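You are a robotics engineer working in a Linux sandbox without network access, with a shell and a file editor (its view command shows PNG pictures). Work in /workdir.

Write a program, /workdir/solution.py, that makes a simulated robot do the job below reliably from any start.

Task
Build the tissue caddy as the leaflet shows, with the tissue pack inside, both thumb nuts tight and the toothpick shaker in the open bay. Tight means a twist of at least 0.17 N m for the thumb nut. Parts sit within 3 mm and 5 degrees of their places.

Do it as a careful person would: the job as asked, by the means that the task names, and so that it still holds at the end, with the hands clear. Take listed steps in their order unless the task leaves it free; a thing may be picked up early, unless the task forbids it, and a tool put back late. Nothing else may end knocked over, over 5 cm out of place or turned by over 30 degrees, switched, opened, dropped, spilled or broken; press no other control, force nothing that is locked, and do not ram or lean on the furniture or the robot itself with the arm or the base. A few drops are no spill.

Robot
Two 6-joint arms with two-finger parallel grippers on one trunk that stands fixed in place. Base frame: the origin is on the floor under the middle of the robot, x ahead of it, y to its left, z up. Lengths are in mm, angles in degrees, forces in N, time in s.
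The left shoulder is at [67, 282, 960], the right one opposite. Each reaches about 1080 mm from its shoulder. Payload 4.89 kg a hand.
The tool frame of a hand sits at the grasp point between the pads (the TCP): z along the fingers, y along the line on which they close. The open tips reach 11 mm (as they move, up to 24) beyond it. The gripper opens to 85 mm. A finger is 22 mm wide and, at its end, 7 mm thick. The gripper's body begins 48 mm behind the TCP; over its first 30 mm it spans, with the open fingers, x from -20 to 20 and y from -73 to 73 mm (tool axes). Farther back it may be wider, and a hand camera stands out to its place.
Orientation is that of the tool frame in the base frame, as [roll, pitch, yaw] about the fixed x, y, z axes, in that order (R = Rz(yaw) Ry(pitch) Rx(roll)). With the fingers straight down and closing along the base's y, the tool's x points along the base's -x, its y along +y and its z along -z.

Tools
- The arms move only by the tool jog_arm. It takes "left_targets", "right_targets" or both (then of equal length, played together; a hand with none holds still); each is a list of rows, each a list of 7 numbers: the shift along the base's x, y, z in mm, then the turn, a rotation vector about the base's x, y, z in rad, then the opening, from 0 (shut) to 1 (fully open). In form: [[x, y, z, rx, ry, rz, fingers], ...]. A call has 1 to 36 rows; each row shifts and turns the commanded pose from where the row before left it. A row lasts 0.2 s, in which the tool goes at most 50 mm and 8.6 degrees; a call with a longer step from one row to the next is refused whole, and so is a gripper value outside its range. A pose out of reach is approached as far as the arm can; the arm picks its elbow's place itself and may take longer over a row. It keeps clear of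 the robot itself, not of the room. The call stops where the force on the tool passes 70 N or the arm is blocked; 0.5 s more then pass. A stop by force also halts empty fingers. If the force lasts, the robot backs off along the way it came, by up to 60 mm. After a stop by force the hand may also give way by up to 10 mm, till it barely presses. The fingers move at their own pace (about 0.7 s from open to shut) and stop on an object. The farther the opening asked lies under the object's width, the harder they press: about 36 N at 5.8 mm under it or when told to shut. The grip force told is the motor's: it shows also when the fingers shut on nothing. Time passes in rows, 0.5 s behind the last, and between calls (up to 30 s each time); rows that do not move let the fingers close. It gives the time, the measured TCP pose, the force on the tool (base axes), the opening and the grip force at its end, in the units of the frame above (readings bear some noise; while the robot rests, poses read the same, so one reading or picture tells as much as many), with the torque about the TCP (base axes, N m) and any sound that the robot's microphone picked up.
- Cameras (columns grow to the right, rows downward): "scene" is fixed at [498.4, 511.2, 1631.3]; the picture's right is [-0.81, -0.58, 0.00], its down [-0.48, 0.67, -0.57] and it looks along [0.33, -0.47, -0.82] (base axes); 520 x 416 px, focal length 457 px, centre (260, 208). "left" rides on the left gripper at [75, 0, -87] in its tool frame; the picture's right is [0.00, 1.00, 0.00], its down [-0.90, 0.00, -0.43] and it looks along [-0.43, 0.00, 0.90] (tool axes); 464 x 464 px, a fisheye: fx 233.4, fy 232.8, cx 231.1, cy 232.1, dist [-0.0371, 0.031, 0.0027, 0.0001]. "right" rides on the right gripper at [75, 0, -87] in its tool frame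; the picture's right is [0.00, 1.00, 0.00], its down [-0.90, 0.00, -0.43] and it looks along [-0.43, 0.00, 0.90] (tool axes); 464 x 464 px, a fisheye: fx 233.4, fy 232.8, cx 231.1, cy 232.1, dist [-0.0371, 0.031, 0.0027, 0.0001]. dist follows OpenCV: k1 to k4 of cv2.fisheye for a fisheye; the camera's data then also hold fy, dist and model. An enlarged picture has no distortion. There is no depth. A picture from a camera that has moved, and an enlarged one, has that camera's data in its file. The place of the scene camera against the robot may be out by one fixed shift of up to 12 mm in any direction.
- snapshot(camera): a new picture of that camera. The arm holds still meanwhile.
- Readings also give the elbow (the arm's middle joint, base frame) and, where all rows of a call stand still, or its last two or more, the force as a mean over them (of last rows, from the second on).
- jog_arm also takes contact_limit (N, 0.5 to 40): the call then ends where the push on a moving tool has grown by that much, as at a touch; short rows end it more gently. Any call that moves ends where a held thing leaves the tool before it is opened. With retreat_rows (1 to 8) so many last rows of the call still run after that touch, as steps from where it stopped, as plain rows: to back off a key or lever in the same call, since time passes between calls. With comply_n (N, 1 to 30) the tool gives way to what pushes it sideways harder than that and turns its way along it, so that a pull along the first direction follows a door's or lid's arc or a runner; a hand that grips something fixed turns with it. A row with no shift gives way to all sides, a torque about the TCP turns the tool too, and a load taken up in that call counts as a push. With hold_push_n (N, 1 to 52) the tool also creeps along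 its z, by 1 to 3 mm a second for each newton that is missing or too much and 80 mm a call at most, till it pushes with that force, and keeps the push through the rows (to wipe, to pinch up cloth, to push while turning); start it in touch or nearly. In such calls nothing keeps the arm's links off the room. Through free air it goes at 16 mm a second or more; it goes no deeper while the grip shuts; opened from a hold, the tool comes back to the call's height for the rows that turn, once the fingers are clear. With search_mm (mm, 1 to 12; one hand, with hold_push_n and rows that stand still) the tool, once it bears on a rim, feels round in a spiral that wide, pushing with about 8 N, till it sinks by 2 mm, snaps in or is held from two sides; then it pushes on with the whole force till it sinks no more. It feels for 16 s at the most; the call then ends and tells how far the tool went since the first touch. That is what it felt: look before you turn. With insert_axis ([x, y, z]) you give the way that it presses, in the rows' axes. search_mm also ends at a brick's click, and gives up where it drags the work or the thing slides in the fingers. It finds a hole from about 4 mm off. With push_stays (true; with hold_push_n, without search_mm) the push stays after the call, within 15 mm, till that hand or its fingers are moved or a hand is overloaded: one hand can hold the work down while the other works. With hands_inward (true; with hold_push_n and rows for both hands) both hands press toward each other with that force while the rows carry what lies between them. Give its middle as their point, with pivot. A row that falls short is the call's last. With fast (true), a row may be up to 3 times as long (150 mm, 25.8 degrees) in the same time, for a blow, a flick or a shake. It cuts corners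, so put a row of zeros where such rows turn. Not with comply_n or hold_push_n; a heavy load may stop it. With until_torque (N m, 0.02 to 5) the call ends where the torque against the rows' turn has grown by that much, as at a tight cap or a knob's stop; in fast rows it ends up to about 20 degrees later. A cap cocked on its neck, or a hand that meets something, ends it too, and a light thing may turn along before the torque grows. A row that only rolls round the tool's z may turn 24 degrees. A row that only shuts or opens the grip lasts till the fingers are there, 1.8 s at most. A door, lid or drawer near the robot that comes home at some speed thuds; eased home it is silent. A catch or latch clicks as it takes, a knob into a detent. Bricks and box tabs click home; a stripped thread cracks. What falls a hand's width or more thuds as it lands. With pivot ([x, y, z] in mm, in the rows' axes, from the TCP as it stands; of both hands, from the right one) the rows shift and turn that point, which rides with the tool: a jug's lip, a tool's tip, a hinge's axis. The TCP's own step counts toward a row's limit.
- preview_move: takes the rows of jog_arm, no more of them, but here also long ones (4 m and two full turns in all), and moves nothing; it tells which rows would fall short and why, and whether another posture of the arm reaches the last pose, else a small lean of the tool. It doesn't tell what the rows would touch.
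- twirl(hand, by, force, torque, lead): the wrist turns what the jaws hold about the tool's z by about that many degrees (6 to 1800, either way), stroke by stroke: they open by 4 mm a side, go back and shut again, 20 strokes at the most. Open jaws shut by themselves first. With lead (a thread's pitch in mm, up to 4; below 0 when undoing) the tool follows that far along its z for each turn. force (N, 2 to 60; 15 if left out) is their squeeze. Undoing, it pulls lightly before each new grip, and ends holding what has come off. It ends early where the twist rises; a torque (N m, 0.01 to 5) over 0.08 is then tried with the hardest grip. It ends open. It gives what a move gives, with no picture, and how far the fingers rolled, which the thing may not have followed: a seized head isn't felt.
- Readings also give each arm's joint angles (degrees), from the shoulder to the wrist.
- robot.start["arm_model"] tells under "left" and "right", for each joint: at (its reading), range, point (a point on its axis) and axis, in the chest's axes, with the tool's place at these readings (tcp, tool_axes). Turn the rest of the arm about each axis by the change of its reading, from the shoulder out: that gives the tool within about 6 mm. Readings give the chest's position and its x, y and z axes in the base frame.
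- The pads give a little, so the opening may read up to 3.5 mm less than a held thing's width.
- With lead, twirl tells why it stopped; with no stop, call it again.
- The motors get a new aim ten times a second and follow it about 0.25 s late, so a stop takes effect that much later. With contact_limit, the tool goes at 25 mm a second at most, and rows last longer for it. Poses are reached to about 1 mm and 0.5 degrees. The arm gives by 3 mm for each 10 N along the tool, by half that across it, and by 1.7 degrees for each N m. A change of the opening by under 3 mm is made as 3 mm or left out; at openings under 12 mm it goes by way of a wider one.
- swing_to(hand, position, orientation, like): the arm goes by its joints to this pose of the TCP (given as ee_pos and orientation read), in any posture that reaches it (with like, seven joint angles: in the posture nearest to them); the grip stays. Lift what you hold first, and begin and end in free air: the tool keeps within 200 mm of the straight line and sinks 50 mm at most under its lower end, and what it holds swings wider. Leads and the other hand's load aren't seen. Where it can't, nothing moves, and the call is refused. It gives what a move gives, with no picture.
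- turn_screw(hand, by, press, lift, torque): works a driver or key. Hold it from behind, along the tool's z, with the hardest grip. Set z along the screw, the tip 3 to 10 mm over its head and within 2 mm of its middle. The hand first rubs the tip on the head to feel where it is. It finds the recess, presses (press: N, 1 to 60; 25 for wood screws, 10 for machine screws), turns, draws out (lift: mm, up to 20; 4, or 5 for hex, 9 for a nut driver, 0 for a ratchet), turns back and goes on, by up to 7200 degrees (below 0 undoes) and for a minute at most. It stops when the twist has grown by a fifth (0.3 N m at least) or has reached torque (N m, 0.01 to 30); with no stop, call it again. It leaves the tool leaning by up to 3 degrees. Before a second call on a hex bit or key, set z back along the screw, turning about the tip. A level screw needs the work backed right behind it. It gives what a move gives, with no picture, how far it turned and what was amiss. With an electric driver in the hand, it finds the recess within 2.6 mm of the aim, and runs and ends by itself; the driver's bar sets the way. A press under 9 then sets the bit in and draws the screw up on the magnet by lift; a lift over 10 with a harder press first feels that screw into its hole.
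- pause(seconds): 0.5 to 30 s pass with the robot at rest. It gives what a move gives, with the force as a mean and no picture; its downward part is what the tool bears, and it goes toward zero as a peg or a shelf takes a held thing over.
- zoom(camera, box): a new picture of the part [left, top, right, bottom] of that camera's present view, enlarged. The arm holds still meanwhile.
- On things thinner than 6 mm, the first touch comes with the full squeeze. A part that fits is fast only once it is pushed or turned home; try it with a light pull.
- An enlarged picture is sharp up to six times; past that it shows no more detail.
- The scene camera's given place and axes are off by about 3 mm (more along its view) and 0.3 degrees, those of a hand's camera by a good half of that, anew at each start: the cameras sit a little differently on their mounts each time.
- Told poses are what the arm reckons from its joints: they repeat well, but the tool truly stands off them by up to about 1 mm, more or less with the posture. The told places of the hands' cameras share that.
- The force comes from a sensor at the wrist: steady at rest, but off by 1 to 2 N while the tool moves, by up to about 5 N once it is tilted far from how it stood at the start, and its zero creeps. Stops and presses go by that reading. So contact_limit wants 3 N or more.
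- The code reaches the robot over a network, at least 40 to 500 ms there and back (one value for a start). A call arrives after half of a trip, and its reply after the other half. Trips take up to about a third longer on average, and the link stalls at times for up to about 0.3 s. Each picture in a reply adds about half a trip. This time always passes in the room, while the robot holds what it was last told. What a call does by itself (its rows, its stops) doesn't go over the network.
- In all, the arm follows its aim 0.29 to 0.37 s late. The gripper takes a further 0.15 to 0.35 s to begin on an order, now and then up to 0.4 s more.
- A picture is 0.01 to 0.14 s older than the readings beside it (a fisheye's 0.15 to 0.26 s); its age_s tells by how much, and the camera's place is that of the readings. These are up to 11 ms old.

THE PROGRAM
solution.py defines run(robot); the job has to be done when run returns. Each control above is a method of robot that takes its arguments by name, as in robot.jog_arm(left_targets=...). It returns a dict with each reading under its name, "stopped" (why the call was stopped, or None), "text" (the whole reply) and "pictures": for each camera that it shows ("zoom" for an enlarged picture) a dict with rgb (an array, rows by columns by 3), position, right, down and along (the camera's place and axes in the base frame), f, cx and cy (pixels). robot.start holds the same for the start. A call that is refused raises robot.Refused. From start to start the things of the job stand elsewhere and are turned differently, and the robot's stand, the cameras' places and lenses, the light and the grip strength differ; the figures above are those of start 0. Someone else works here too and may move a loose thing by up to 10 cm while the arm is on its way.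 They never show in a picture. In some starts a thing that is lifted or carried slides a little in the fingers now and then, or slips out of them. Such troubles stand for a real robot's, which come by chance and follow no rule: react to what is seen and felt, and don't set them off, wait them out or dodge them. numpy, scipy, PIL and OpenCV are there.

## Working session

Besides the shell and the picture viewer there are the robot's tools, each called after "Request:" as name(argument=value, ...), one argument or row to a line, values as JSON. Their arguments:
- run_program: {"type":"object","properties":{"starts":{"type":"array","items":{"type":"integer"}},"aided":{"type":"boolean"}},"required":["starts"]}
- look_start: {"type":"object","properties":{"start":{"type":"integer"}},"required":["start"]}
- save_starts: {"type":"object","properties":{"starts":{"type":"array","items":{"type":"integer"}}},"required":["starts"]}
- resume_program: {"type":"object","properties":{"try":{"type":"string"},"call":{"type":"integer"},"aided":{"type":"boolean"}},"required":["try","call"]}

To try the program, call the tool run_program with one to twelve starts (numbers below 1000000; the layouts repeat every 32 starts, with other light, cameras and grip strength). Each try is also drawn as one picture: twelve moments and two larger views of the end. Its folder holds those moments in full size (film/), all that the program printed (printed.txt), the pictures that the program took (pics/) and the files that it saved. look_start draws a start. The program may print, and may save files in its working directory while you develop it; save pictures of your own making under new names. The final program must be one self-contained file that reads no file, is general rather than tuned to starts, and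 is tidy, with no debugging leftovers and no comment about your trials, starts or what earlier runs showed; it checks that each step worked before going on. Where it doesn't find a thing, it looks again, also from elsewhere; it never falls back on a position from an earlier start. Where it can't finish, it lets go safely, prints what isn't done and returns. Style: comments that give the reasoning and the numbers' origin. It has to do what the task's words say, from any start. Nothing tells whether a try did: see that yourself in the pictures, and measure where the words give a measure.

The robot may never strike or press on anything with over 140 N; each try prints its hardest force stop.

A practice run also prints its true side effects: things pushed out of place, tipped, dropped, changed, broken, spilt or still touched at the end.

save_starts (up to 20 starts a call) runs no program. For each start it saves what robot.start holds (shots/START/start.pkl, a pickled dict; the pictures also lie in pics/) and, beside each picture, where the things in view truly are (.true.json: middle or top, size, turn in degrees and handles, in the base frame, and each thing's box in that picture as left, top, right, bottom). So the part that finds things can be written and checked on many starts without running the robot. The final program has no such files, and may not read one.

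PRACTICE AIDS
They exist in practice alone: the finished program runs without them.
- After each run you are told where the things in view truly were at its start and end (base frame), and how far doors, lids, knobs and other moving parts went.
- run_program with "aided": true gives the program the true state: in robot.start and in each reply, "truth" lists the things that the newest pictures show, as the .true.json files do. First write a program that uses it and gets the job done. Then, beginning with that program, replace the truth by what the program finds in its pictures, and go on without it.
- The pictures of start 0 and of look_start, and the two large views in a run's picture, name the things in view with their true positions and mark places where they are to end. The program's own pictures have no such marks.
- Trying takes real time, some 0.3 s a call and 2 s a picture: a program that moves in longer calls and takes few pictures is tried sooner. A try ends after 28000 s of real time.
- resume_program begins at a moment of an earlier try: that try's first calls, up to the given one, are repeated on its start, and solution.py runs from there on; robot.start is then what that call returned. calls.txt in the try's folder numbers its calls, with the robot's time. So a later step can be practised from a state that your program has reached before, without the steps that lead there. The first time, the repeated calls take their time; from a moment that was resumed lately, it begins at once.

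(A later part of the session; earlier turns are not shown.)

```bash
cd /workdir && cat src/a_geometry.py src/b_parts.py
```

```text
"""Builds the tissue caddy that the leaflet shows.

The leaflet's order is: three cross panels into the frame's grooves, the tissue pack, two long and
two short panels, the lid, both thumb nuts, and the shaker into the open bay.

Things are found by colour and measured by fitting their known shapes to the hand cameras' pictures.
The frame is first slid to where both hands reach it. Each part is then measured over its seat by
both hands, lowered till it touches, and looked at once more. After any mishap the hands get clear,
what may have moved or fallen is looked for, and the step is tried again.
"""
import dataclasses
import functools
import math
import re

import cv2
import numpy as np
from scipy.ndimage import gaussian_filter, gaussian_filter1d, map_coordinates
from scipy.optimize import least_squares
from scipy.sparse import csr_matrix
from scipy.sparse.csgraph import dijkstra
from scipy.spatial import ConvexHull
from scipy.spatial.transform import Rotation

# --------------------------------------------------------------------------------------------
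# Poses are 4 x 4 matrices; lengths are in mm and angles in degrees.
# --------------------------------------------------------------------------------------------

X, Y, Z = np.eye(3)
inv = np.linalg.inv


class Trouble(Exception):
    """A step didn't work; the text says which."""


def unit(v):
    return v / np.maximum(np.linalg.norm(v, axis=-1, keepdims=True), 1e-12)


def dots(a, b):
    return (a * b).sum(-1)


def wrap(angle):
    return (angle + 180) % 360 - 180


def shift(x=0.0, y=0.0, z=0.0):
    pose = np.eye(4)
    pose[:3, 3] = x, y, z
    return pose


def turn(vector):
    """The turn about a vector, by its length."""
    pose = np.eye(4)
    pose[:3, :3] = cv2.Rodrigues(np.radians(np.asarray(vector, float)))[0]
    return pose


def place(x, y, z, yaw=0.0):
    return shift(x, y, z) @ turn(Z * yaw)


def nudge(step):
    """The pose of six numbers: a shift and a turn vector."""
    return shift(*step[:3]) @ turn(step[3:])


def steps_of(pose):
    """The six numbers of a pose, as nudge takes them."""
    return np.r_[pose[:3, 3], Rotation.from_matrix(pose[:3, :3]).as_rotvec(degrees=True)]


def carry(pose, points):
    return np.asarray(points, float) @ pose[:3, :3].T + pose[:3, 3]


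def yaw_of(pose):
    return math.degrees(math.atan2(pose[1, 0], pose[0, 0]))


def level_place(pose):
    return np.r_[pose[:2, 3], yaw_of(pose)]


def either_way(pose):
    return [pose, pose @ turn(Z * 180)]


def any_way(pose):
    return [pose @ turn(Z * yaw) for yaw in range(0, 360, 30)]


def heading(yaw):
    return turn(Z * yaw)[:3, 0]


def angle_between(a, b):
    return math.degrees(math.acos(np.clip(unit(a) @ unit(b), -1, 1)))


def aligning(a, b):
    """The least turn that takes one direction to another."""
    return turn(unit(np.cross(a, b)) * angle_between(a, b))


def distance(a, b):
    return float(np.linalg.norm(a[:3, 3] - b[:3, 3]))


DOWN = turn(Y * 180)  # fingers straight down, closing along y, the camera on the -x side


def hand_pose(position, yaw=0.0, lean=(0.0, 0.0, 0.0)):
    """Fingers down, turned by yaw and then leaned by a level turn vector."""
    return shift(*position) @ turn(lean) @ turn(Z * yaw) @ DOWN


def yaw_and_lean(pose):
    """Undoes hand_pose."""
    axis = np.cross(-Z, pose[:3, 2])
    lean = unit(axis) * angle_between(-Z, pose[:3, 2])
    return yaw_of(turn(-lean) @ pose @ DOWN), lean


class Piece:
    """A convex solid: the hull of some corners, swollen by a rounding radius."""

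    def __init__(self, corners, colour=None, radius=0.0):
        self.corners, self.colour, self.radius = np.asarray(corners, float), colour, radius
        self.hull = ConvexHull(self.corners)
        self.planes = np.unique(self.hull.equations.round(5), axis=0) - [0, 0, 0, radius]

    def edge_samples(self, pitch):
        """Points on the edges, each with the edge's direction and its two faces' normals."""
        normals, samples = self.hull.equations[:, :3], []
        for face, others in enumerate(self.hull.neighbors):
            for k, other in enumerate(others):
                if other > face and normals[face] @ normals[other] < 0.9999:
                    a, b = self.corners[np.delete(self.hull.simplices[face], k)]
                    count = max(1, round(np.linalg.norm(b - a) / pitch))
                    samples += [(a + (b - a) * (i + 0.5) / count, unit(b - a),
                                 normals[face], normals[other]) for i in range(count)]
        return np.array(samples)

    def entry(self, origin, rays):
        """At which multiple of each ray the solid begins; inf for rays that miss it."""
        slope = rays @ self.planes[:, :3].T
        slope[np.abs(slope) < 1e-9] = 1e-9
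        at = -(self.planes[:, :3] @ origin + self.planes[:, 3]) / slope
        first = np.where(slope < 0, at, -np.inf).max(-1)
        last = np.where(slope > 0, at, np.inf).min(-1)
        return np.where((first < last) & (last > 0), first, np.inf)

    def gap(self, points):
        """A lower bound on the points' distances from the solid; below 0 inside it."""
        return (points @ self.planes[:, :3].T + self.planes[:, 3]).max(-1)


def block(xs, ys, zs, colour=None, radius=0.0):
    spans = [(min(span) + radius, max(span) - radius) for span in (xs, ys, zs)]
    return Piece([(x, y, z) for x in spans[0] for y in spans[1] for z in spans[2]], colour, radius)


def lathe(profile, colour=None, at=(0.0, 0.0), sides=24):
    """A round solid about an upright axis, from (radius, height) pairs."""
    angles = np.arange(sides) * 2 * np.pi / sides
    return Piece([(at[0] + r * math.cos(a), at[1] + r * math.sin(a), z)
                  for r, z in profile for a in angles], colour)


class Shape:
    """A thing made of convex pieces, with samples on the edges of those that have a colour."""

    def __init__(self, pieces, pitch=4.0):
        self.pieces = pieces
        self.corners = np.concatenate([piece.corners for piece in pieces])
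        self.swell = np.concatenate([[piece.radius] * len(piece.corners) for piece in pieces])
        self.skin = np.concatenate([self.corners] + [piece.edge_samples(9)[:, 0] for piece in pieces])
        self.middle = (self.corners.min(0) + self.corners.max(0)) / 2
        self.size = np.linalg.norm(np.ptp(self.corners, axis=0))
        sampled = {k: piece.edge_samples(pitch) for k, piece in enumerate(pieces) if piece.colour}
        self.colour = pieces[min(sampled)].colour if sampled else None
        if sampled:
            self.edges = np.concatenate(list(sampled.values()))
            self.owners = np.concatenate([[k] * len(edges) for k, edges in sampled.items()])
            self.radii = np.array([pieces[k].radius for k in self.owners])

    def span(self, direction):
        """Where the shape begins and ends along one of its own directions."""
        along = self.corners @ direction
        return np.array([(along - self.swell).min(), (along + self.swell).max()])

    def entries(self, pose, origin, rays):
        origin, rays = carry(inv(pose), origin), rays @ pose[:3, :3]
        return np.array([piece.entry(origin, rays) for piece in self.pieces])

    def gap(self, pose, points):
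        points = carry(inv(pose), points)
        return np.min([piece.gap(points) for piece in self.pieces], axis=0)


def obscured(eye, points, others, colour=None):
    """Which points lie behind one of the others, given as (shape, pose), or before one of this colour."""
    hit = np.zeros(points.shape[:-1], bool)
    for shape, pose in others:
        hit |= shape.entries(pose, eye, points - eye).min(0) < (np.inf if colour and shape.colour == colour else 1)
    return hit


def clearance(shape, pose, others, enough=30.0):
    """The least gap between a shape and the others, given as (shape, pose); enough at the most."""
    points, least = carry(pose, shape.skin), enough
    low, high = points.min(0) - enough, points.max(0) + enough
    for other, at in others:
        theirs = carry(at, other.skin)
        if (theirs.max(0) > low).all() and (theirs.min(0) < high).all():
            least = min(least, other.gap(at, points).min(), shape.gap(pose, theirs).min())
    return least


# --------------------------------------------------------------------------------------------
# The kit and the gripper, as measured in close pictures and by touch. Each shape has its origin
# in the middle of its underside and x along its length.
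# --------------------------------------------------------------------------------------------

TABLE = 740.0
FLOOR, RIM, STUD_TIP = 16.0, 78.0, 95.0  # the frame's base, posts and studs end at these heights
POST_XS, POST_Y = (-105.0, 45.0, 105.0), 40.0
STUDS = ((-105.0, -40.0), (45.0, 40.0))
PANEL_HEIGHT, PANEL_LENGTHS = 61.5, {"cross": 71.0, "long": 141.0, "short": 51.0}
PANEL_SEATS = {"cross": [place(x, 0, FLOOR, 90) for x in POST_XS],
               "long": [place(-30, y, FLOOR) for y in (-POST_Y, POST_Y)],
               "short": [place(75, y, FLOOR) for y in (-POST_Y, POST_Y)]}
PACK_SEAT, LID_SEAT, SHAKER_SEAT = shift(-30, 0, FLOOR), shift(-30, 0, RIM), shift(75, 0, FLOOR)
RACK_FLOOR, RACK_PITCH = 8.0, 32.0
LID_THICKNESS, LID_REST = 8.0, 12.0
PACK_HEIGHT, NUT_HEIGHT, SHAKER_HEIGHT = 50.0, 15.0, 86.0

FRAME = Shape(
    [block((-119, 119), (-54, 54), (2, FLOOR), "walnut", 1.5)]  # it stands on low feet
    + [block((x - 8, x + 8), (y - 8, y + 8), (FLOOR - 1, RIM), "walnut", 0.6)
       for x in POST_XS for y in (-POST_Y, POST_Y)]
    + [lathe([(3, RIM), (3, STUD_TIP - 2), (2.2, STUD_TIP)], None, at, 8) for at in STUDS])
PANELS = {kind: Shape([block((-length / 2, length / 2), (-2.5, 2.5), (0, PANEL_HEIGHT), "pine", 0.6)], 2.5)
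          for kind, length in PANEL_LENGTHS.items()}
RACK_SLOTS = [shift(0, RACK_PITCH * k, RACK_FLOOR) for k in range(-3, 4)]
RACK = Shape([block((-45, 45), (-112, 112), (0, RACK_FLOOR), "rack"), block((-20, 20), (-112, 112), (0, 26), "rack")])
# Whichever panel stands in a slot, it takes up at least as much room as a short one does.
FULL_RACK = Shape(RACK.pieces + [Piece(carry(slot, PANELS["short"].corners), "rack") for slot in RACK_SLOTS])
LID = Shape([block((-83, 83), (14, 50), (0, LID_THICKNESS), "walnut"),
             block((-83, 83), (-50, -14), (0, LID_THICKNESS), "walnut"),
             block((-83, -46), (-50, 50), (0, LID_THICKNESS), "walnut"),
             block((46, 83), (-50, 50), (0, LID_THICKNESS), "walnut")])
CLOSED_FRAME = Shape(FRAME.pieces + [Piece(carry(LID_SEAT, piece.corners), "walnut") for piece in LID.pieces])
PACK = Shape([block((-61, 61), (-28, 28), (0, PACK_HEIGHT), "blue", 4.0)])
# A nut is a disc on a boss. Its side mirrors its surroundings; only the top is sure to be plain brass.
DISC_PROFILE, BOSS_PROFILE = [(10.4, 3.9), (11.3, 4.8), (11.3, 13)], [(5.8, 0), (6.5, 0.7), (6.5, 4.5)]
TOP_PROFILE = [(11.5, 13), (11.5, 14), (10.3, NUT_HEIGHT)]
NUT = Shape([lathe(TOP_PROFILE, "brass", sides=40), lathe(DISC_PROFILE, sides=16), lathe(BOSS_PROFILE, sides=12)])
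NUT_BODY = Shape([lathe(DISC_PROFILE[:2] + TOP_PROFILE[1:], "dull brass"),
                  lathe(BOSS_PROFILE, "dull brass", sides=16)])
# Between the pads the top's chamfer mirrors them, and the flat face is all that shows.
NUT_FACE = Shape([lathe([(10.3, 14.5), (10.3, NUT_HEIGHT)], "brass", sides=40), lathe([(9, 5), (9, 14)], sides=12)])
CAP_PROFILE = [(20, 68), (20, 83), (17, SHAKER_HEIGHT)]
SHAKER = Shape([lathe([(16, 0), (19, 3), (19, 68)], "green"), lathe(CAP_PROFILE)], 3.0)
SHAKER_CAP = Shape([lathe(CAP_PROFILE, "white")], 3.0)  # all that shows of it in the dark bay
LID_STAND = Shape([block((side * 42, side * 65), (-29, 29), (0, LID_REST)) for side in (-1, 1)])
STUD = Shape([lathe([(3, 0), (3, 7), (2.2, 9)], "brass", sides=16)], 1.5)  # the part above the lid
# An A3 sheet that leans back by 26 degrees, from the middle of its foot, with the room behind it.
LEAFLET = Shape([Piece([(x, y, z) for y in (-215, 215) for x, z in ((-8, 0), (122, 270), (200, 0))])])

SLIDE = 22.0  # a thing gripped 25 mm deep can slide down the pads this far and still be held
CAMERA_ON_HAND = shift(75, 0, -87) @ turn(Y * -25.5) @ turn(Z * 90)  # right, down, along


def tip_reach(width):
    """How far the fingertips lie beyond the TCP: 11 mm open and 24 mm shut, on an arc between."""
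    return 24.2 - 13.2 * (max(width - 8, 0) / 77) ** 2


def gripper(width, camera=True):
    """The hand in its tool frame, a little oversize."""
    return gripper_shape(round(width), camera)


@functools.cache
def gripper_shape(width, camera):
    tip, half = tip_reach(width), width / 2
    pieces = [block((-51, 51), (-51, 51), (-300, -75)), block((-22, 22), (-40, 40), (-75, -48))]
    for side in (-1, 1):  # a pad, and the links behind it
        pieces.append(block((-11, 11), (side * half, side * (half + 7.5)), (tip - 38, tip)))
        pieces.append(Piece([(sx * x, side * y, z) for sx in (-1, 1) for x, y, z in (
            (9, half + 7, tip - 16), (9, half + 13, tip - 20), (14, half + 20, tip - 42),
            (20, half + 3, tip - 44), (14, half + 33, tip - 58), (14, 70, -78), (20, 5, -78))]))
    return Shape(pieces + [block((38, 100), (-24, 24), (-135, -78))] * camera)
```

```bash
cd /workdir && cat src/c_vision.py
```

```text
# --------------------------------------------------------------------------------------------
# Seeing: colours, and outlines of known shapes
# --------------------------------------------------------------------------------------------

# Each colour's first and last hue (the angle of log red/green against log green/blue, with the
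# table as white) and its least strength. The limits lie midway between the measured colours.
HUES = {"walnut": (15, 53, 0.10), "pine": (53, 70, 0.17), "brass": (68, 105, 0.45),
        "dull brass": (62, 110, 0.2), "green": (112, 168, 0.12), "blue": (195, 250, 0.06)}


def ramp(value, start, end):
    return np.clip((value - start) / (end - start), 0, 1)


def log_colour(rgb):
    return np.log(rgb.astype(np.float32) + 4)


class Picture:
    """An undistorted picture with its camera's pose and the solids that may hide things in it."""

    def __init__(self, data, white, mount=np.eye(4), blockers=()):
        self.rgb, self.f = data["rgb"], data["f"]
        self.centre = np.array([data["cx"], data["cy"]]) - 0.5  # told from the pixels' corner
        self.size = np.array(self.rgb.shape[1::-1])
        self.told = shift(*data["position"])
        axes = np.column_stack([data["right"], data["down"], data["along"]])
        self.told[:3, :3] = Rotation.from_matrix(axes).as_matrix()
        self.pose = self.told @ mount
        self.blockers = list(blockers)
        # Dividing by the table's colour takes out the camera's cast and the light's strength.
        self.logs = log_colour(cv2.GaussianBlur(self.rgb.astype(np.float32), (0, 0), 0.7)) - white
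        self.masks = {}

    @property
    def eye(self):
        return self.pose[:3, 3]

    def pixels(self, points):
        local = (points - self.eye) @ self.pose[:3, :3]
        return self.centre + self.f * local[..., :2] / np.maximum(local[..., 2:], 1.0)

    def rays(self, pixels):
        flat = (np.asarray(pixels, float) - self.centre) / self.f
        return np.concatenate([flat, np.ones_like(flat[..., :1])], -1) @ self.pose[:3, :3].T

    def on_level(self, pixels, height):
        rays = self.rays(pixels)
        return self.eye + rays * (height - self.eye[2]) / rays[..., 2:]

    def holds(self, pixels, margin=1):
        return ((pixels >= margin) & (pixels <= self.size - 1 - margin)).all(-1)

    def mask(self, colour):
        """How well each pixel fits a part's colour, from 0 to 1."""
        if colour not in self.masks:
            red, green, blue = np.moveaxis(self.logs, -1, 0)
            strength = np.hypot(red - green, green - blue)
            if colour == "rack":  # it is black, but its panels hide much of that
                fit = np.maximum(ramp(green, -0.8, -1.2) * ramp(strength, 0.36, 0.24), self.mask("pine"))
            elif colour == "white":
                fit = ramp(green, -1.0, -0.7) * ramp(strength, 0.16, 0.10)
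            else:
                first, last, weakest = HUES[colour]
                hue = np.degrees(np.arctan2(green - blue, red - green)) % 360
                if colour == "blue":  # shadows are faintly blue too, but they aren't bright
                    weakest = weakest + 0.12 * ramp(green, -0.05, -0.3)
                fit = ramp(hue, first - 3, first + 3) * ramp(hue, last + 3, last - 3)
                fit *= ramp(strength, 0.7 * weakest, 1.3 * weakest) * ramp(green, -2.6, -2.2)
            self.masks[colour] = fit.astype(np.float32)
        return self.masks[colour]

    def read(self, image, pixels):
        return map_coordinates(image, [pixels[..., 1], pixels[..., 0]], order=1, mode="nearest")

    def hidden(self, points, others=(), colour=None):
        return obscured(self.eye, points, self.blockers + list(others), colour)

    def outline(self, shape, pose, others, width):
        """The shape's outline where it is in clear view for width pixels on both sides.

        Gives the points (in the shape's frame), their pixels and their outward normals."""
        eye = carry(inv(pose), self.eye)
        points, along, face_a, face_b = np.moveaxis(shape.edges, 1, 0)
        rays = points - eye
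        keep = (dots(rays, face_a) < 0) != (dots(rays, face_b) < 0)
        out = unit(np.cross(rays[keep], along[keep]))
        out *= np.sign(dots(out, (face_a + face_b)[keep]))[:, None]
        points = points[keep] + out * shape.radii[keep, None]
        pixel = np.linalg.norm(points - eye, axis=1, keepdims=True) / self.f
        world, world_out = carry(pose, points), out @ pose[:3, :3].T * pixel
        pixels = self.pixels(world)
        tangent = unit(self.pixels(carry(pose, points + along[keep] * 0.1)) - pixels)
        normals = tangent[:, ::-1] * [1, -1]
        normals *= np.sign(dots(normals, self.pixels(world + world_out) - pixels))[:, None]
        good = self.holds(pixels, width + 2) & ((world - self.eye) @ self.pose[:3, 2] > 20)
        for step in (-width, 1, width):
            beside = world + world_out * step
            good &= ~self.hidden(beside, others, shape.colour)
            if step > 0:
                entries = shape.entries(pose, self.eye, beside - self.eye)
                entries[shape.owners[keep], np.arange(len(beside))] = np.inf  # no piece hides itself
                good &= np.isinf(entries).all(0)
        return points[good], pixels[good], normals[good]

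    def match_edges(self, shape, pose, others, width):
        """Finds the true edge within width pixels of each outline point.

        Gives the points that have one, the edge's pixels and normals, and the number tried."""
        points, pixels, normals = self.outline(shape, pose, others, min(width, 5))
        if not len(points):
            return points, pixels, normals, 0
        offsets = np.arange(-width - 3, width + 3.1, 0.5)
        lines = pixels[:, None] + offsets[:, None] * normals[:, None]
        sideways = normals[:, None, ::-1] * [1, -1]
        # The colour mask tells which edge is the part's own: its colour inside, none outside.
        fit = sum(self.read(self.mask(shape.colour), lines + k * sideways) for k in (-1, 0, 1)) / 3
        drop = np.zeros_like(fit)
        drop[:, 6:-6] = (fit[:, :-12] + fit[:, 2:-10] - fit[:, 10:-2] - fit[:, 12:]) / 2
        # The plain picture's steepest step there tells where it is to a fraction of a pixel.
        slope = np.linalg.norm([
            gaussian_filter1d(sum(self.read(plane, lines + k * sideways) for k in (-1, 0, 1)), 1.6, order=1)
            for plane in np.moveaxis(self.rgb.astype(np.float32), -1, 0)], axis=0)
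        peaks = (slope >= np.roll(slope, 1, 1)) & (slope >= np.roll(slope, -1, 1)) & (drop > 0.45)
        merit = peaks * drop * np.sqrt(slope) * (1 - 0.5 * np.abs(offsets) / width)
        rows, best = np.arange(len(points)), merit.argmax(1).clip(1, len(offsets) - 2)
        before, top, after = (slope[rows, best + k] for k in (-1, 0, 1))
        found = offsets[best] + 0.25 * (before - after) / np.minimum(before - 2 * top + after, -1e-6)
        good = merit[rows, best] > 0
        return points[good], (pixels + found[:, None] * normals)[good], normals[good], len(points)


# How loose each of a pose's six numbers is: at rest on the table, on a known level, and fallen.
ON_TABLE, ON_LEVEL, ANY_WAY = (30, 30, 0.7, 0.1, 0.1, 30), (10, 10, 0.05, 0.02, 0.02, 5), (30, 30, 10, 15, 15, 30)


class Fit:
    """A shape to be fitted: a guess of its pose and how loose that is, along and about some axes.

    Once fitted it has a pose, and the count and share of its outline points on true edges."""

    def __init__(self, shape, guess, loose=ON_TABLE, axes=None):
        self.shape, self.pose, self.loose = shape, guess, np.asarray(loose, float)
        self.axes = shift(*guess[:3, 3]) if axes is None else axes
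        self.local = inv(self.axes) @ guess
        self.count, self.share = 0, 0.0

    def posed(self, step):
        return self.axes @ nudge(step) @ self.local


def fit_outlines(fits, pictures, others=(), widths=(14, 7, 3, 2), shaky=(), shake=(1,) * 6):
    """Moves shapes till their outlines lie on the pictures' edges, searching ever more narrowly.

    The pictures in shaky share an error in their camera's pose, as loose as shake. It is fitted
    along with the shapes and returned."""
    loose = np.concatenate([fit.loose for fit in fits] + [shake])
    steps, cameras = np.zeros(len(loose)), {picture: picture.pose for picture in shaky}
    for width in widths:
        matches = [[picture.match_edges(fit.shape, fit.pose, list(others) + [
            (other.shape, other.pose) for other in fits if other is not fit], width)
            for picture in pictures] for fit in fits]

        def misses(steps):
            correction, found = nudge(steps[-6:]), []
            for picture in shaky:
                picture.pose = cameras[picture] @ correction
            for fit, step, matched in zip(fits, steps.reshape(-1, 6), matches):
                fit.pose = fit.posed(step)
                found.append(np.concatenate([dots(picture.pixels(carry(fit.pose, points)) - pixels, normals)
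                                             for picture, (points, pixels, normals, _) in zip(pictures, matched)]))
            return found

        def weighed(steps):
            # Far misses are other things' edges and count little. Neighbouring points share
            # their errors, so the guess is weighed as if a point were good to one pixel only.
            scale, miss = 0.2 + width / 6, np.concatenate(misses(steps))
            return np.r_[np.sign(miss) * scale * np.sqrt(np.log1p((miss / scale) ** 2)), steps / loose]

        steps = least_squares(weighed, steps, x_scale=np.minimum(loose, 1), max_nfev=20).x
        for fit, miss, matched in zip(fits, misses(steps), matches):
            fit.count = int((np.abs(miss) < 1.3).sum())
            fit.share = fit.count / max(sum(match[3] for match in matched), 1)
    return nudge(steps[-6:])


def best_fit(shape, guesses, loose, pictures, others, widths, axes=None):
    """Fits a shape from each of several guesses, and gives the fit that explains the most edges."""
    fits = [Fit(shape, guess, loose, axes) for guess in guesses]
    for fit in fits:
        fit_outlines([fit], pictures, others, widths)
    return max(fits, key=lambda fit: fit.count * fit.share)


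def table_grid(xs, ys, level, cell):
    return np.stack(np.meshgrid(np.arange(*xs, cell), np.arange(*ys, cell), [level], indexing="ij"), -1)[:, :, 0]


def candidates(shape, rest, yaws, picture, others, area):
    """Where a picture shows something of a shape's colour and silhouette: (score, pose) pairs.

    rest is the shape's pose when it rests at x = y = 0; area gives the spans of x and y to search."""
    corners = carry(rest, np.concatenate([piece.corners for piece in shape.pieces if piece.colour]))
    size, level = np.linalg.norm(np.ptp(corners, axis=0)), corners[:, 2].min() + 0.3 * np.ptp(corners[:, 2])
    cell = max(2.0, size / 55)
    grid = table_grid(*area, level, cell)
    pixels = picture.pixels(grid)
    flat = (picture.read(picture.mask(shape.colour), pixels) * picture.holds(pixels)).astype(np.float32)
    spots = flat > 0.1
    flat[spots] *= ~picture.hidden(grid[spots], others)
    _, _, boxes, middles = cv2.connectedComponentsWithStats((flat > 0.5).astype(np.uint8))
    half, found = int(size / cell), []
    padded = cv2.copyMakeBorder(flat, *[half] * 4, cv2.BORDER_CONSTANT)
    for (left, top, width, height, cells), middle in zip(boxes[1:], middles[1:]):
        if cells * cell ** 2 < 0.015 * size ** 2:
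            continue
        # Perspective leans a silhouette, so it is drawn for the place of this very patch.
        here = grid[round(middle[1]), round(middle[0]), :2]
        window = padded[top:top + height + 2 * half, left:left + width + 2 * half]
        scored = []
        for yaw in yaws:
            kernel = np.zeros((2 * half + 1,) * 2, np.uint8)
            for piece in sorted(shape.pieces, key=lambda piece: not piece.colour):
                seen = picture.on_level(picture.pixels(carry(place(*here, 0, yaw) @ rest, piece.corners)), level)
                polygon = cv2.convexHull(np.int32(((seen[:, :2] - here)[:, ::-1] / cell + half) * 8))
                cv2.fillConvexPoly(kernel, polygon, 1 if piece.colour else 2, shift=3)
            inside, around = kernel == 1, (cv2.dilate(kernel, np.ones((7, 7))) > 0) & (kernel == 0)
            weights = (inside / max(inside.sum(), 1) - around / around.sum()).astype(np.float32)
            _, score, _, (column, row) = cv2.minMaxLoc(cv2.matchTemplate(window, weights, cv2.TM_CCORR))
            scored.append((score, place(*grid[top + row, left + column, :2], 0, yaw) @ rest))
        # The best of each half turn goes on: a frame looks much the same from either end.
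        for part in (scored[:30], scored[30:]):
            found += sorted(part, key=lambda pair: -pair[0])[:1]
    return found


def locate(shape, rests, pictures, others, area):
    """Every place where the pictures show the shape, as Fits, the most convincing first."""
    fits = []
    for rest, yaws in rests:
        guesses = [guess for picture in pictures for guess in candidates(shape, rest, yaws, picture, others, area)]
        for score, guess in sorted(guesses, key=lambda pair: -pair[0])[:6]:
            if score > 0.25:
                fit = Fit(shape, guess)
                fit_outlines([fit], pictures, others, (8, 4, 2))
                fit.score = score
                if fit.share > (0.3 if score > 0.65 else 0.4) and fit.count >= 10:  # a clear silhouette counts, too
                    fits.append(fit)
    return sorted(fits, key=lambda fit: -fit.share - fit.score)


def right_way_round(shape, pose, pictures):
    """Checks what an outline leaves open: which end of a nut, the shaker or the pack is its top."""
    def brightness(points, channel=1):
        return np.array([picture.read(picture.logs[..., channel], picture.pixels(points)) for picture in pictures])

    if shape is PACK:  # its top has a white band, and its underside is 0.4 more blue than red
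        votes = 0
        for side in (-1, 1):
            band = carry(pose, [(x, 0, PACK_HEIGHT * (side > 0)) for x in range(-30, 31, 10)])
            facing = np.array([side * pose[:3, 2] @ unit(picture.eye - band[3]) for picture in pictures])
            blue = np.median(brightness(band, 2) - brightness(band, 0), axis=1)
            votes += side * np.maximum(facing - 0.15, 0) @ np.sign(0.17 - blue)
        return votes >= 0
    if shape is NUT_BODY and abs(pose[2, 2]) > 0.9:
        face = carry(pose, shape.middle) + table_grid((-6, 7), (-6, 7), NUT_HEIGHT / 2, 1).reshape(-1, 3)
        # The top's brightness varies by 0.1 at the most, that of the boss with its hole by 0.22 or more.
        return (brightness(face).std(axis=1).mean() < 0.16) == (pose[2, 2] > 0)
    if shape is SHAKER and abs(pose[2, 2]) < 0.5:  # its white cap is brighter than the shadow at its foot
        at_cap, past_foot = brightness(carry(pose, [Z * 77, Z * -9]) + Z * 17).mean(axis=0)
        return at_cap > past_foot
    return True


def sort_panels(rack, pictures):
    """Tells the panels in a rack apart by how far their pine reaches from the middle.

    Gives their kinds, their slots and a Fit of them all together, which has the rack's pose."""
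    def pine(pose, xs):  # pine in every view of a point means that a panel fills it
        points = carry(pose, [(side * x, 0, z) for side in (-1, 1) for x in xs for z in (35, 45, 55)])
        return np.mean(np.min([p.read(p.mask("pine"), p.pixels(points)) for p in pictures], axis=0))

    def filled(pose):
        return sum(pine(pose @ slot, (5, 20)) - pine(pose @ slot @ shift(y=y), (5, 20)) / 2
                   for slot in RACK_SLOTS for y in (-10, 10))

    # The rack's ends are mostly hidden, so the panels tell where it is along its length.
    rack = best_fit(FULL_RACK, [rack], ON_TABLE, pictures, (), (14, 7, 3, 2)).pose
    rack = max((rack @ shift(y=y) for y in range(-48, 49)), key=filled)
    slots = sorted(RACK_SLOTS, key=lambda slot: pine(rack @ slot, (45, 55, 65)))
    slots = sorted(slots[:5], key=lambda slot: pine(rack @ slot, (29, 31, 33))) + slots[5:]
    kinds = ["short"] * 2 + ["cross"] * 3 + ["long"] * 2
    pieces = [Piece(carry(slot, PANELS[kind].corners), "pine", 0.6) for kind, slot in zip(kinds, slots)]
    panels = Shape(pieces + [Piece(piece.corners) for piece in RACK.pieces])
    return kinds, slots, best_fit(panels, [rack], ON_TABLE, pictures, (), (8, 4, 3))


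def table_white(data):
    """The table's colour in a picture from above: most of the work area is bare."""
    picture = Picture(data, 0.0)
    pixels = picture.pixels(table_grid((680, 960), (-450, 450), TABLE, 8))
    pixels = pixels[picture.holds(pixels)].astype(int)
    return np.median(picture.logs[pixels[:, 1], pixels[:, 0]], axis=0)


def table_edge(pictures):
    """The x at which the dark floor gives way to the bright table."""
    grid = table_grid((520, 720), (-400, 400), TABLE, 2)
    rises = []
    for picture in pictures:
        pixels = picture.pixels(grid)
        rise = gaussian_filter1d(picture.read(picture.logs[..., 1], pixels), 1.5, axis=0, order=1)
        rises.append(np.clip(rise, 0, 0.05) * picture.holds(pixels))
    return float(grid[sum(rises).sum(1).argmax(), 0, 0])


def find_leaflet(pictures, others):
    """The leaflet's pose, or None: it shows as a wide patch that is warmer than the table."""
    cell, half = 4.0, 62
    grid = table_grid((920, 1240), (-640, 640), TABLE, cell)
    votes = np.zeros(grid.shape[:2], np.float32)
    for picture in pictures:
        pixels = picture.pixels(grid)
        warmth = picture.read(gaussian_filter(picture.logs[..., 0] - picture.logs[..., 2], 1), pixels)
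        # The paper is 0.11 warmer; in shadow the table is colder and in full light a little warmer.
        votes += (2 * ramp(warmth, 0.04, 0.09) - 1) * (picture.holds(pixels) & ~picture.hidden(grid, others))
    votes = cv2.copyMakeBorder(votes.clip(-1, 1), half, half, 0, 0, cv2.BORDER_CONSTANT)
    around = table_grid((-half, half + 1), (-half, half + 1), 0, 1) * cell
    best, pose = 0.9, None
    for yaw in np.arange(-24, 24.1, 1.5):
        back, along, _ = np.moveaxis(carry(place(0, 0, 0, -yaw), around), -1, 0)
        sheet = (back > 0) & (back < 50) & (np.abs(along) < 210)
        bare = (back > -24) & (back < 50) & (np.abs(along) < 235) & ~sheet
        scores = cv2.matchTemplate(votes, np.float32(sheet / sheet.sum() - bare / bare.sum()), cv2.TM_CCORR)
        _, score, _, (column, row) = cv2.minMaxLoc(scores)
        if score > best:
            best, pose = score, place(*grid[row, column + half], yaw)
    return pose
```

```bash
cd /workdir && cat src/d_arm.py
```

```text
# --------------------------------------------------------------------------------------------
# An arm with its gripper and camera
# --------------------------------------------------------------------------------------------

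class Arm:
    """Moves one hand along straight lines, and knows what it can reach."""

    ROW_SHIFT, ROW_TURN, ROWS = 48.0, 8.4, 36  # just inside what jog_arm takes
    WRIST_RANGE = 168.0  # the last joint ends at 175 degrees

    def __init__(self, link, name):
        self.link, self.name = link, name
        self.side = 1 if name == "left" else -1
        self.opening, self.grasp = self.width, None
        self.mount, self.white = np.eye(4), None
        # The arm's lengths, from its model: the shoulder, elbow and first wrist axes are parallel.
        model = link.state["arm_model"][name]
        points, across = np.array(model["point"]), np.array(model["axis"][1])
        flat = points - np.outer(points @ across, across)
        self.base = points[0] + link.state["chest position"]
        self.offset = (points[6] - points[0]) @ across
        self.span = np.linalg.norm(flat[3] - flat[1]) + np.linalg.norm(flat[4] - flat[3])
        self.wrist = np.linalg.norm(np.cross(flat[6] - flat[4], model["axis"][6]))
        self.hand = (np.array(model["tcp"]) - points[5]) @ np.array(model["tool_axes"])[:, 2]

    @property
    def pose(self):
        pose = shift(*self.link.state[self.name + "_ee_pos"])
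        angles = self.link.state[self.name + "_orientation"]
        pose[:3, :3] = Rotation.from_euler("xyz", angles, degrees=True).as_matrix()
        return pose

    @property
    def width(self):
        return self.link.state[self.name + "_gripper_width"]

    @property
    def force(self):
        return np.array(self.link.state[self.name + "_contact_force"])

    def wrist_place(self, pose):
        """For a tool pose: the first wrist joint from the base, the wrist's link and the arm's bearing."""
        centre = pose[:3, 3] - self.hand * pose[:3, 2] - self.base
        radius = max(math.hypot(*centre[:2]), abs(self.offset) + 1)
        bearing = math.degrees(math.atan2(centre[1], centre[0]) - math.asin(self.offset / radius))
        across = heading(bearing + 90)
        link = unit(np.cross(pose[:3, 2], across))
        return centre - self.wrist * link - self.offset * across, link, bearing

    def posture(self, pose):
        """For a tool pose: the reach to spare, the last joint's angle and the arm's bearing."""
        joint, link, bearing = self.wrist_place(pose)
        roll = math.degrees(math.atan2(link @ pose[:3, 1], -link @ pose[:3, 0]))
        return self.span - np.linalg.norm(joint), roll, bearing

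    def reaches(self, pose, spare=8.0):
        reach, roll, _ = self.posture(pose)
        # The wrist's housing is 55 mm in radius, and has to pass over things 95 mm high.
        clear = self.base[2] + self.wrist_place(pose)[0][2] > TABLE + 150
        return reach >= spare and abs(roll) <= self.WRIST_RANGE and clear

    def upright_reach(self, height):
        """How far from its base's axis the hand gets with the fingers straight down."""
        return 900 + self.posture(hand_pose((self.base[0] + 900, self.base[1], height)))[0]

    def outward(self, point):
        return unit((np.asarray(point) - self.base) * [1, 1, 0])

    def drawn_in(self, pose, spare=8.0):
        """The pose, drawn toward the shoulder as far as it takes to be in reach."""
        for _ in range(8):
            lack = spare - self.posture(pose)[0]
            if lack < 0.2:
                break
            pose = shift(*(-lack * self.outward(pose[:3, 3]))) @ pose
        return pose

    def between(self, start, end, speed, turn_speed, eased=True):
        """Poses for the rows of a straight move that turns the way the wrist allows."""
        ends = []
        for pose in (start, end):
            yaw, lean = yaw_and_lean(pose)
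            _, roll, bearing = self.posture(pose)
            ends.append(np.r_[pose[:3, 3], bearing - roll + wrap(yaw - bearing + roll), lean])
        change = ends[1] - ends[0]
        count = max(1, math.ceil(np.linalg.norm(change[:3]) / speed),
                    math.ceil((abs(change[3]) + np.linalg.norm(change[4:])) / turn_speed))
        shares = np.arange(1, count + 1) / count
        if eased and count > 2:  # half-length first and last rows keep a held thing from being jerked
            shares = np.r_[(np.arange(count) + 0.5) / count, 1]
        rows = [ends[0] + change * share for share in shares]
        return [self.drawn_in(hand_pose(row[:3], row[3], row[4:]), 2.0) for row in rows]

    def move(self, *goals, speed=42.0, rest=0, **options):
        """Goes through the goals in straight lines, at speed mm a row; gives why it stopped."""
        poses = [self.pose]
        for k, goal in enumerate(goals):
            poses += poses[-1:] * (k > 0)  # the arm lags, and would cut the corner without a halt
            poses += self.between(poses[-1], goal, speed, self.ROW_TURN * 0.95)
        return self.follow(poses, rest, **options)

    def glide(self, goals, speed=10.0):
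        """Goes slowly through goals that lie along one smooth way."""
        poses = [self.pose]
        for goal in goals:
            poses += self.between(poses[-1], goal, speed, speed / 3, eased=False)
        return self.follow(poses, 1)

    def follow(self, poses, rest, **options):
        rows = []
        for before, after in zip(poses, poses[1:]):
            step = np.r_[after[:3, 3] - before[:3, 3], steps_of(after @ inv(before))[3:]]
            parts = math.ceil(max(np.linalg.norm(step[:3]) / self.ROW_SHIFT,
                                  np.linalg.norm(step[3:]) / self.ROW_TURN, 1))
            rows += [np.r_[step[:3], np.radians(step[3:])] / parts] * parts
        return self.jog(rows + [np.zeros(6)] * rest, **options)

    def jog(self, rows, **options):
        rows = [[*map(float, row), min(1.0, max(0.0, self.opening / 85))] for row in rows]
        for first in range(0, len(rows), self.ROWS):
            reply = self.link.call("jog_arm", **{self.name + "_targets": rows[first:first + self.ROWS]}, **options)
            if reply["stopped"]:
                return reply["stopped"]
        return None

    def settle(self, goal, limits, tip):
        """Brings a point of the tool to where the goal has it, closer than a plain move does.

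        The arm takes no step under 1 mm or 0.5 degrees along any of the tool's axes, so a small
        error can't be corrected directly. A short trip out and back leaves a new small error on
        that axis alone, and such trips are made till all six are within their limits."""
        trips = np.zeros(6)
        for _ in range(16):
            error = steps_of(shift(*-tip) @ inv(goal) @ self.pose @ shift(*tip))
            wrong = np.abs(error) > limits
            if not wrong.any():
                return
            trips += wrong
            out = wrong * np.array([4.0, 4.0, -4.0, 2.5, 2.5, 2.5])
            back = -out - wrong * error / np.maximum(trips, 1) ** 0.7  # averages the scatter out
            axes = self.pose[:3, :3]
            rows = [np.r_[axes @ step[:3], axes @ np.radians(step[3:])] for step in (out, 0 * out, back)]
            self.expect(self.jog(rows + [np.zeros(6)]))

    def expect(self, stopped):
        if stopped:
            raise Trouble(f"the {self.name} arm was stopped: {stopped}")

    def holds(self):
        # The pads give, so the opening may read up to 3.5 mm under the thing's width. The pack bulges.
        return max(self.grasp.width - 4.5, 1.5) < self.width < 1.05 * self.grasp.width + 2

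    def solid(self):
        return gripper(self.width), self.pose

    def set_opening(self, opening):
        self.opening = opening
        self.jog([np.zeros(6)] * 2)
        return self.width

    def photograph(self, points, others=(), margin=8):
        """An enlarged picture from the hand's camera that takes in the points."""
        local = carry(inv(self.pose @ CAMERA_ON_HAND), points)
        lens = self.link.state["lenses"][self.name]
        angles = np.arctan2(np.linalg.norm(local[:, :2], axis=1), local[:, 2])
        pixels = unit(local[:, :2]) * angles[:, None] * lens["f"] + [lens["cx"], lens["cy"]]
        # Beyond 0.8 rad from the axis an undistorted picture is stretched too much to be of use.
        low, high = (np.clip(edge, 45, 419) for edge in (pixels.min(0) - margin, pixels.max(0) + margin))
        half = max(55.0, *(high - low) / 2)  # finer pixels would only show the shapes' own errors
        middle = np.clip((low + high) / 2, 45 + half, 419 - half)
        box = [int(round(value)) for value in (*(middle - half), *(middle + half))]
        data = self.link.call("zoom", camera=self.name, box=box)["pictures"]["zoom"]
        hand = (gripper(self.width, camera=False), self.pose)
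        if self.white is None:
            self.white = table_white(data)
        return Picture(data, self.white, self.mount, [hand, *others])


def view_pose(target, azimuth, elevation, span):
    """The tool pose that puts the camera span mm from a target, on the given side and steepness.

    The target lies 15 degrees off the tool's z, where the fingers don't hide it."""
    eye = target + span * (math.cos(math.radians(elevation)) * heading(azimuth)
                           + math.sin(math.radians(elevation)) * Z)
    pose = hand_pose((0, 0, 0), azimuth + 180, heading(azimuth + 90) * (75 - elevation))
    return shift(*(eye - carry(pose, CAMERA_ON_HAND[:3, 3]))) @ pose


class Link:
    """The robot, with its latest readings."""

    def __init__(self, robot):
        self.robot, self.state = robot, dict(robot.start)
        self.state["lenses"] = robot.start["pictures"]

    def call(self, name, **arguments):
        try:
            reply = getattr(self.robot, name)(**arguments)
        except self.robot.Refused as refusal:
            raise Trouble(f"{name} was refused: {refusal}") from refusal
        self.state.update(reply)
        return reply
```

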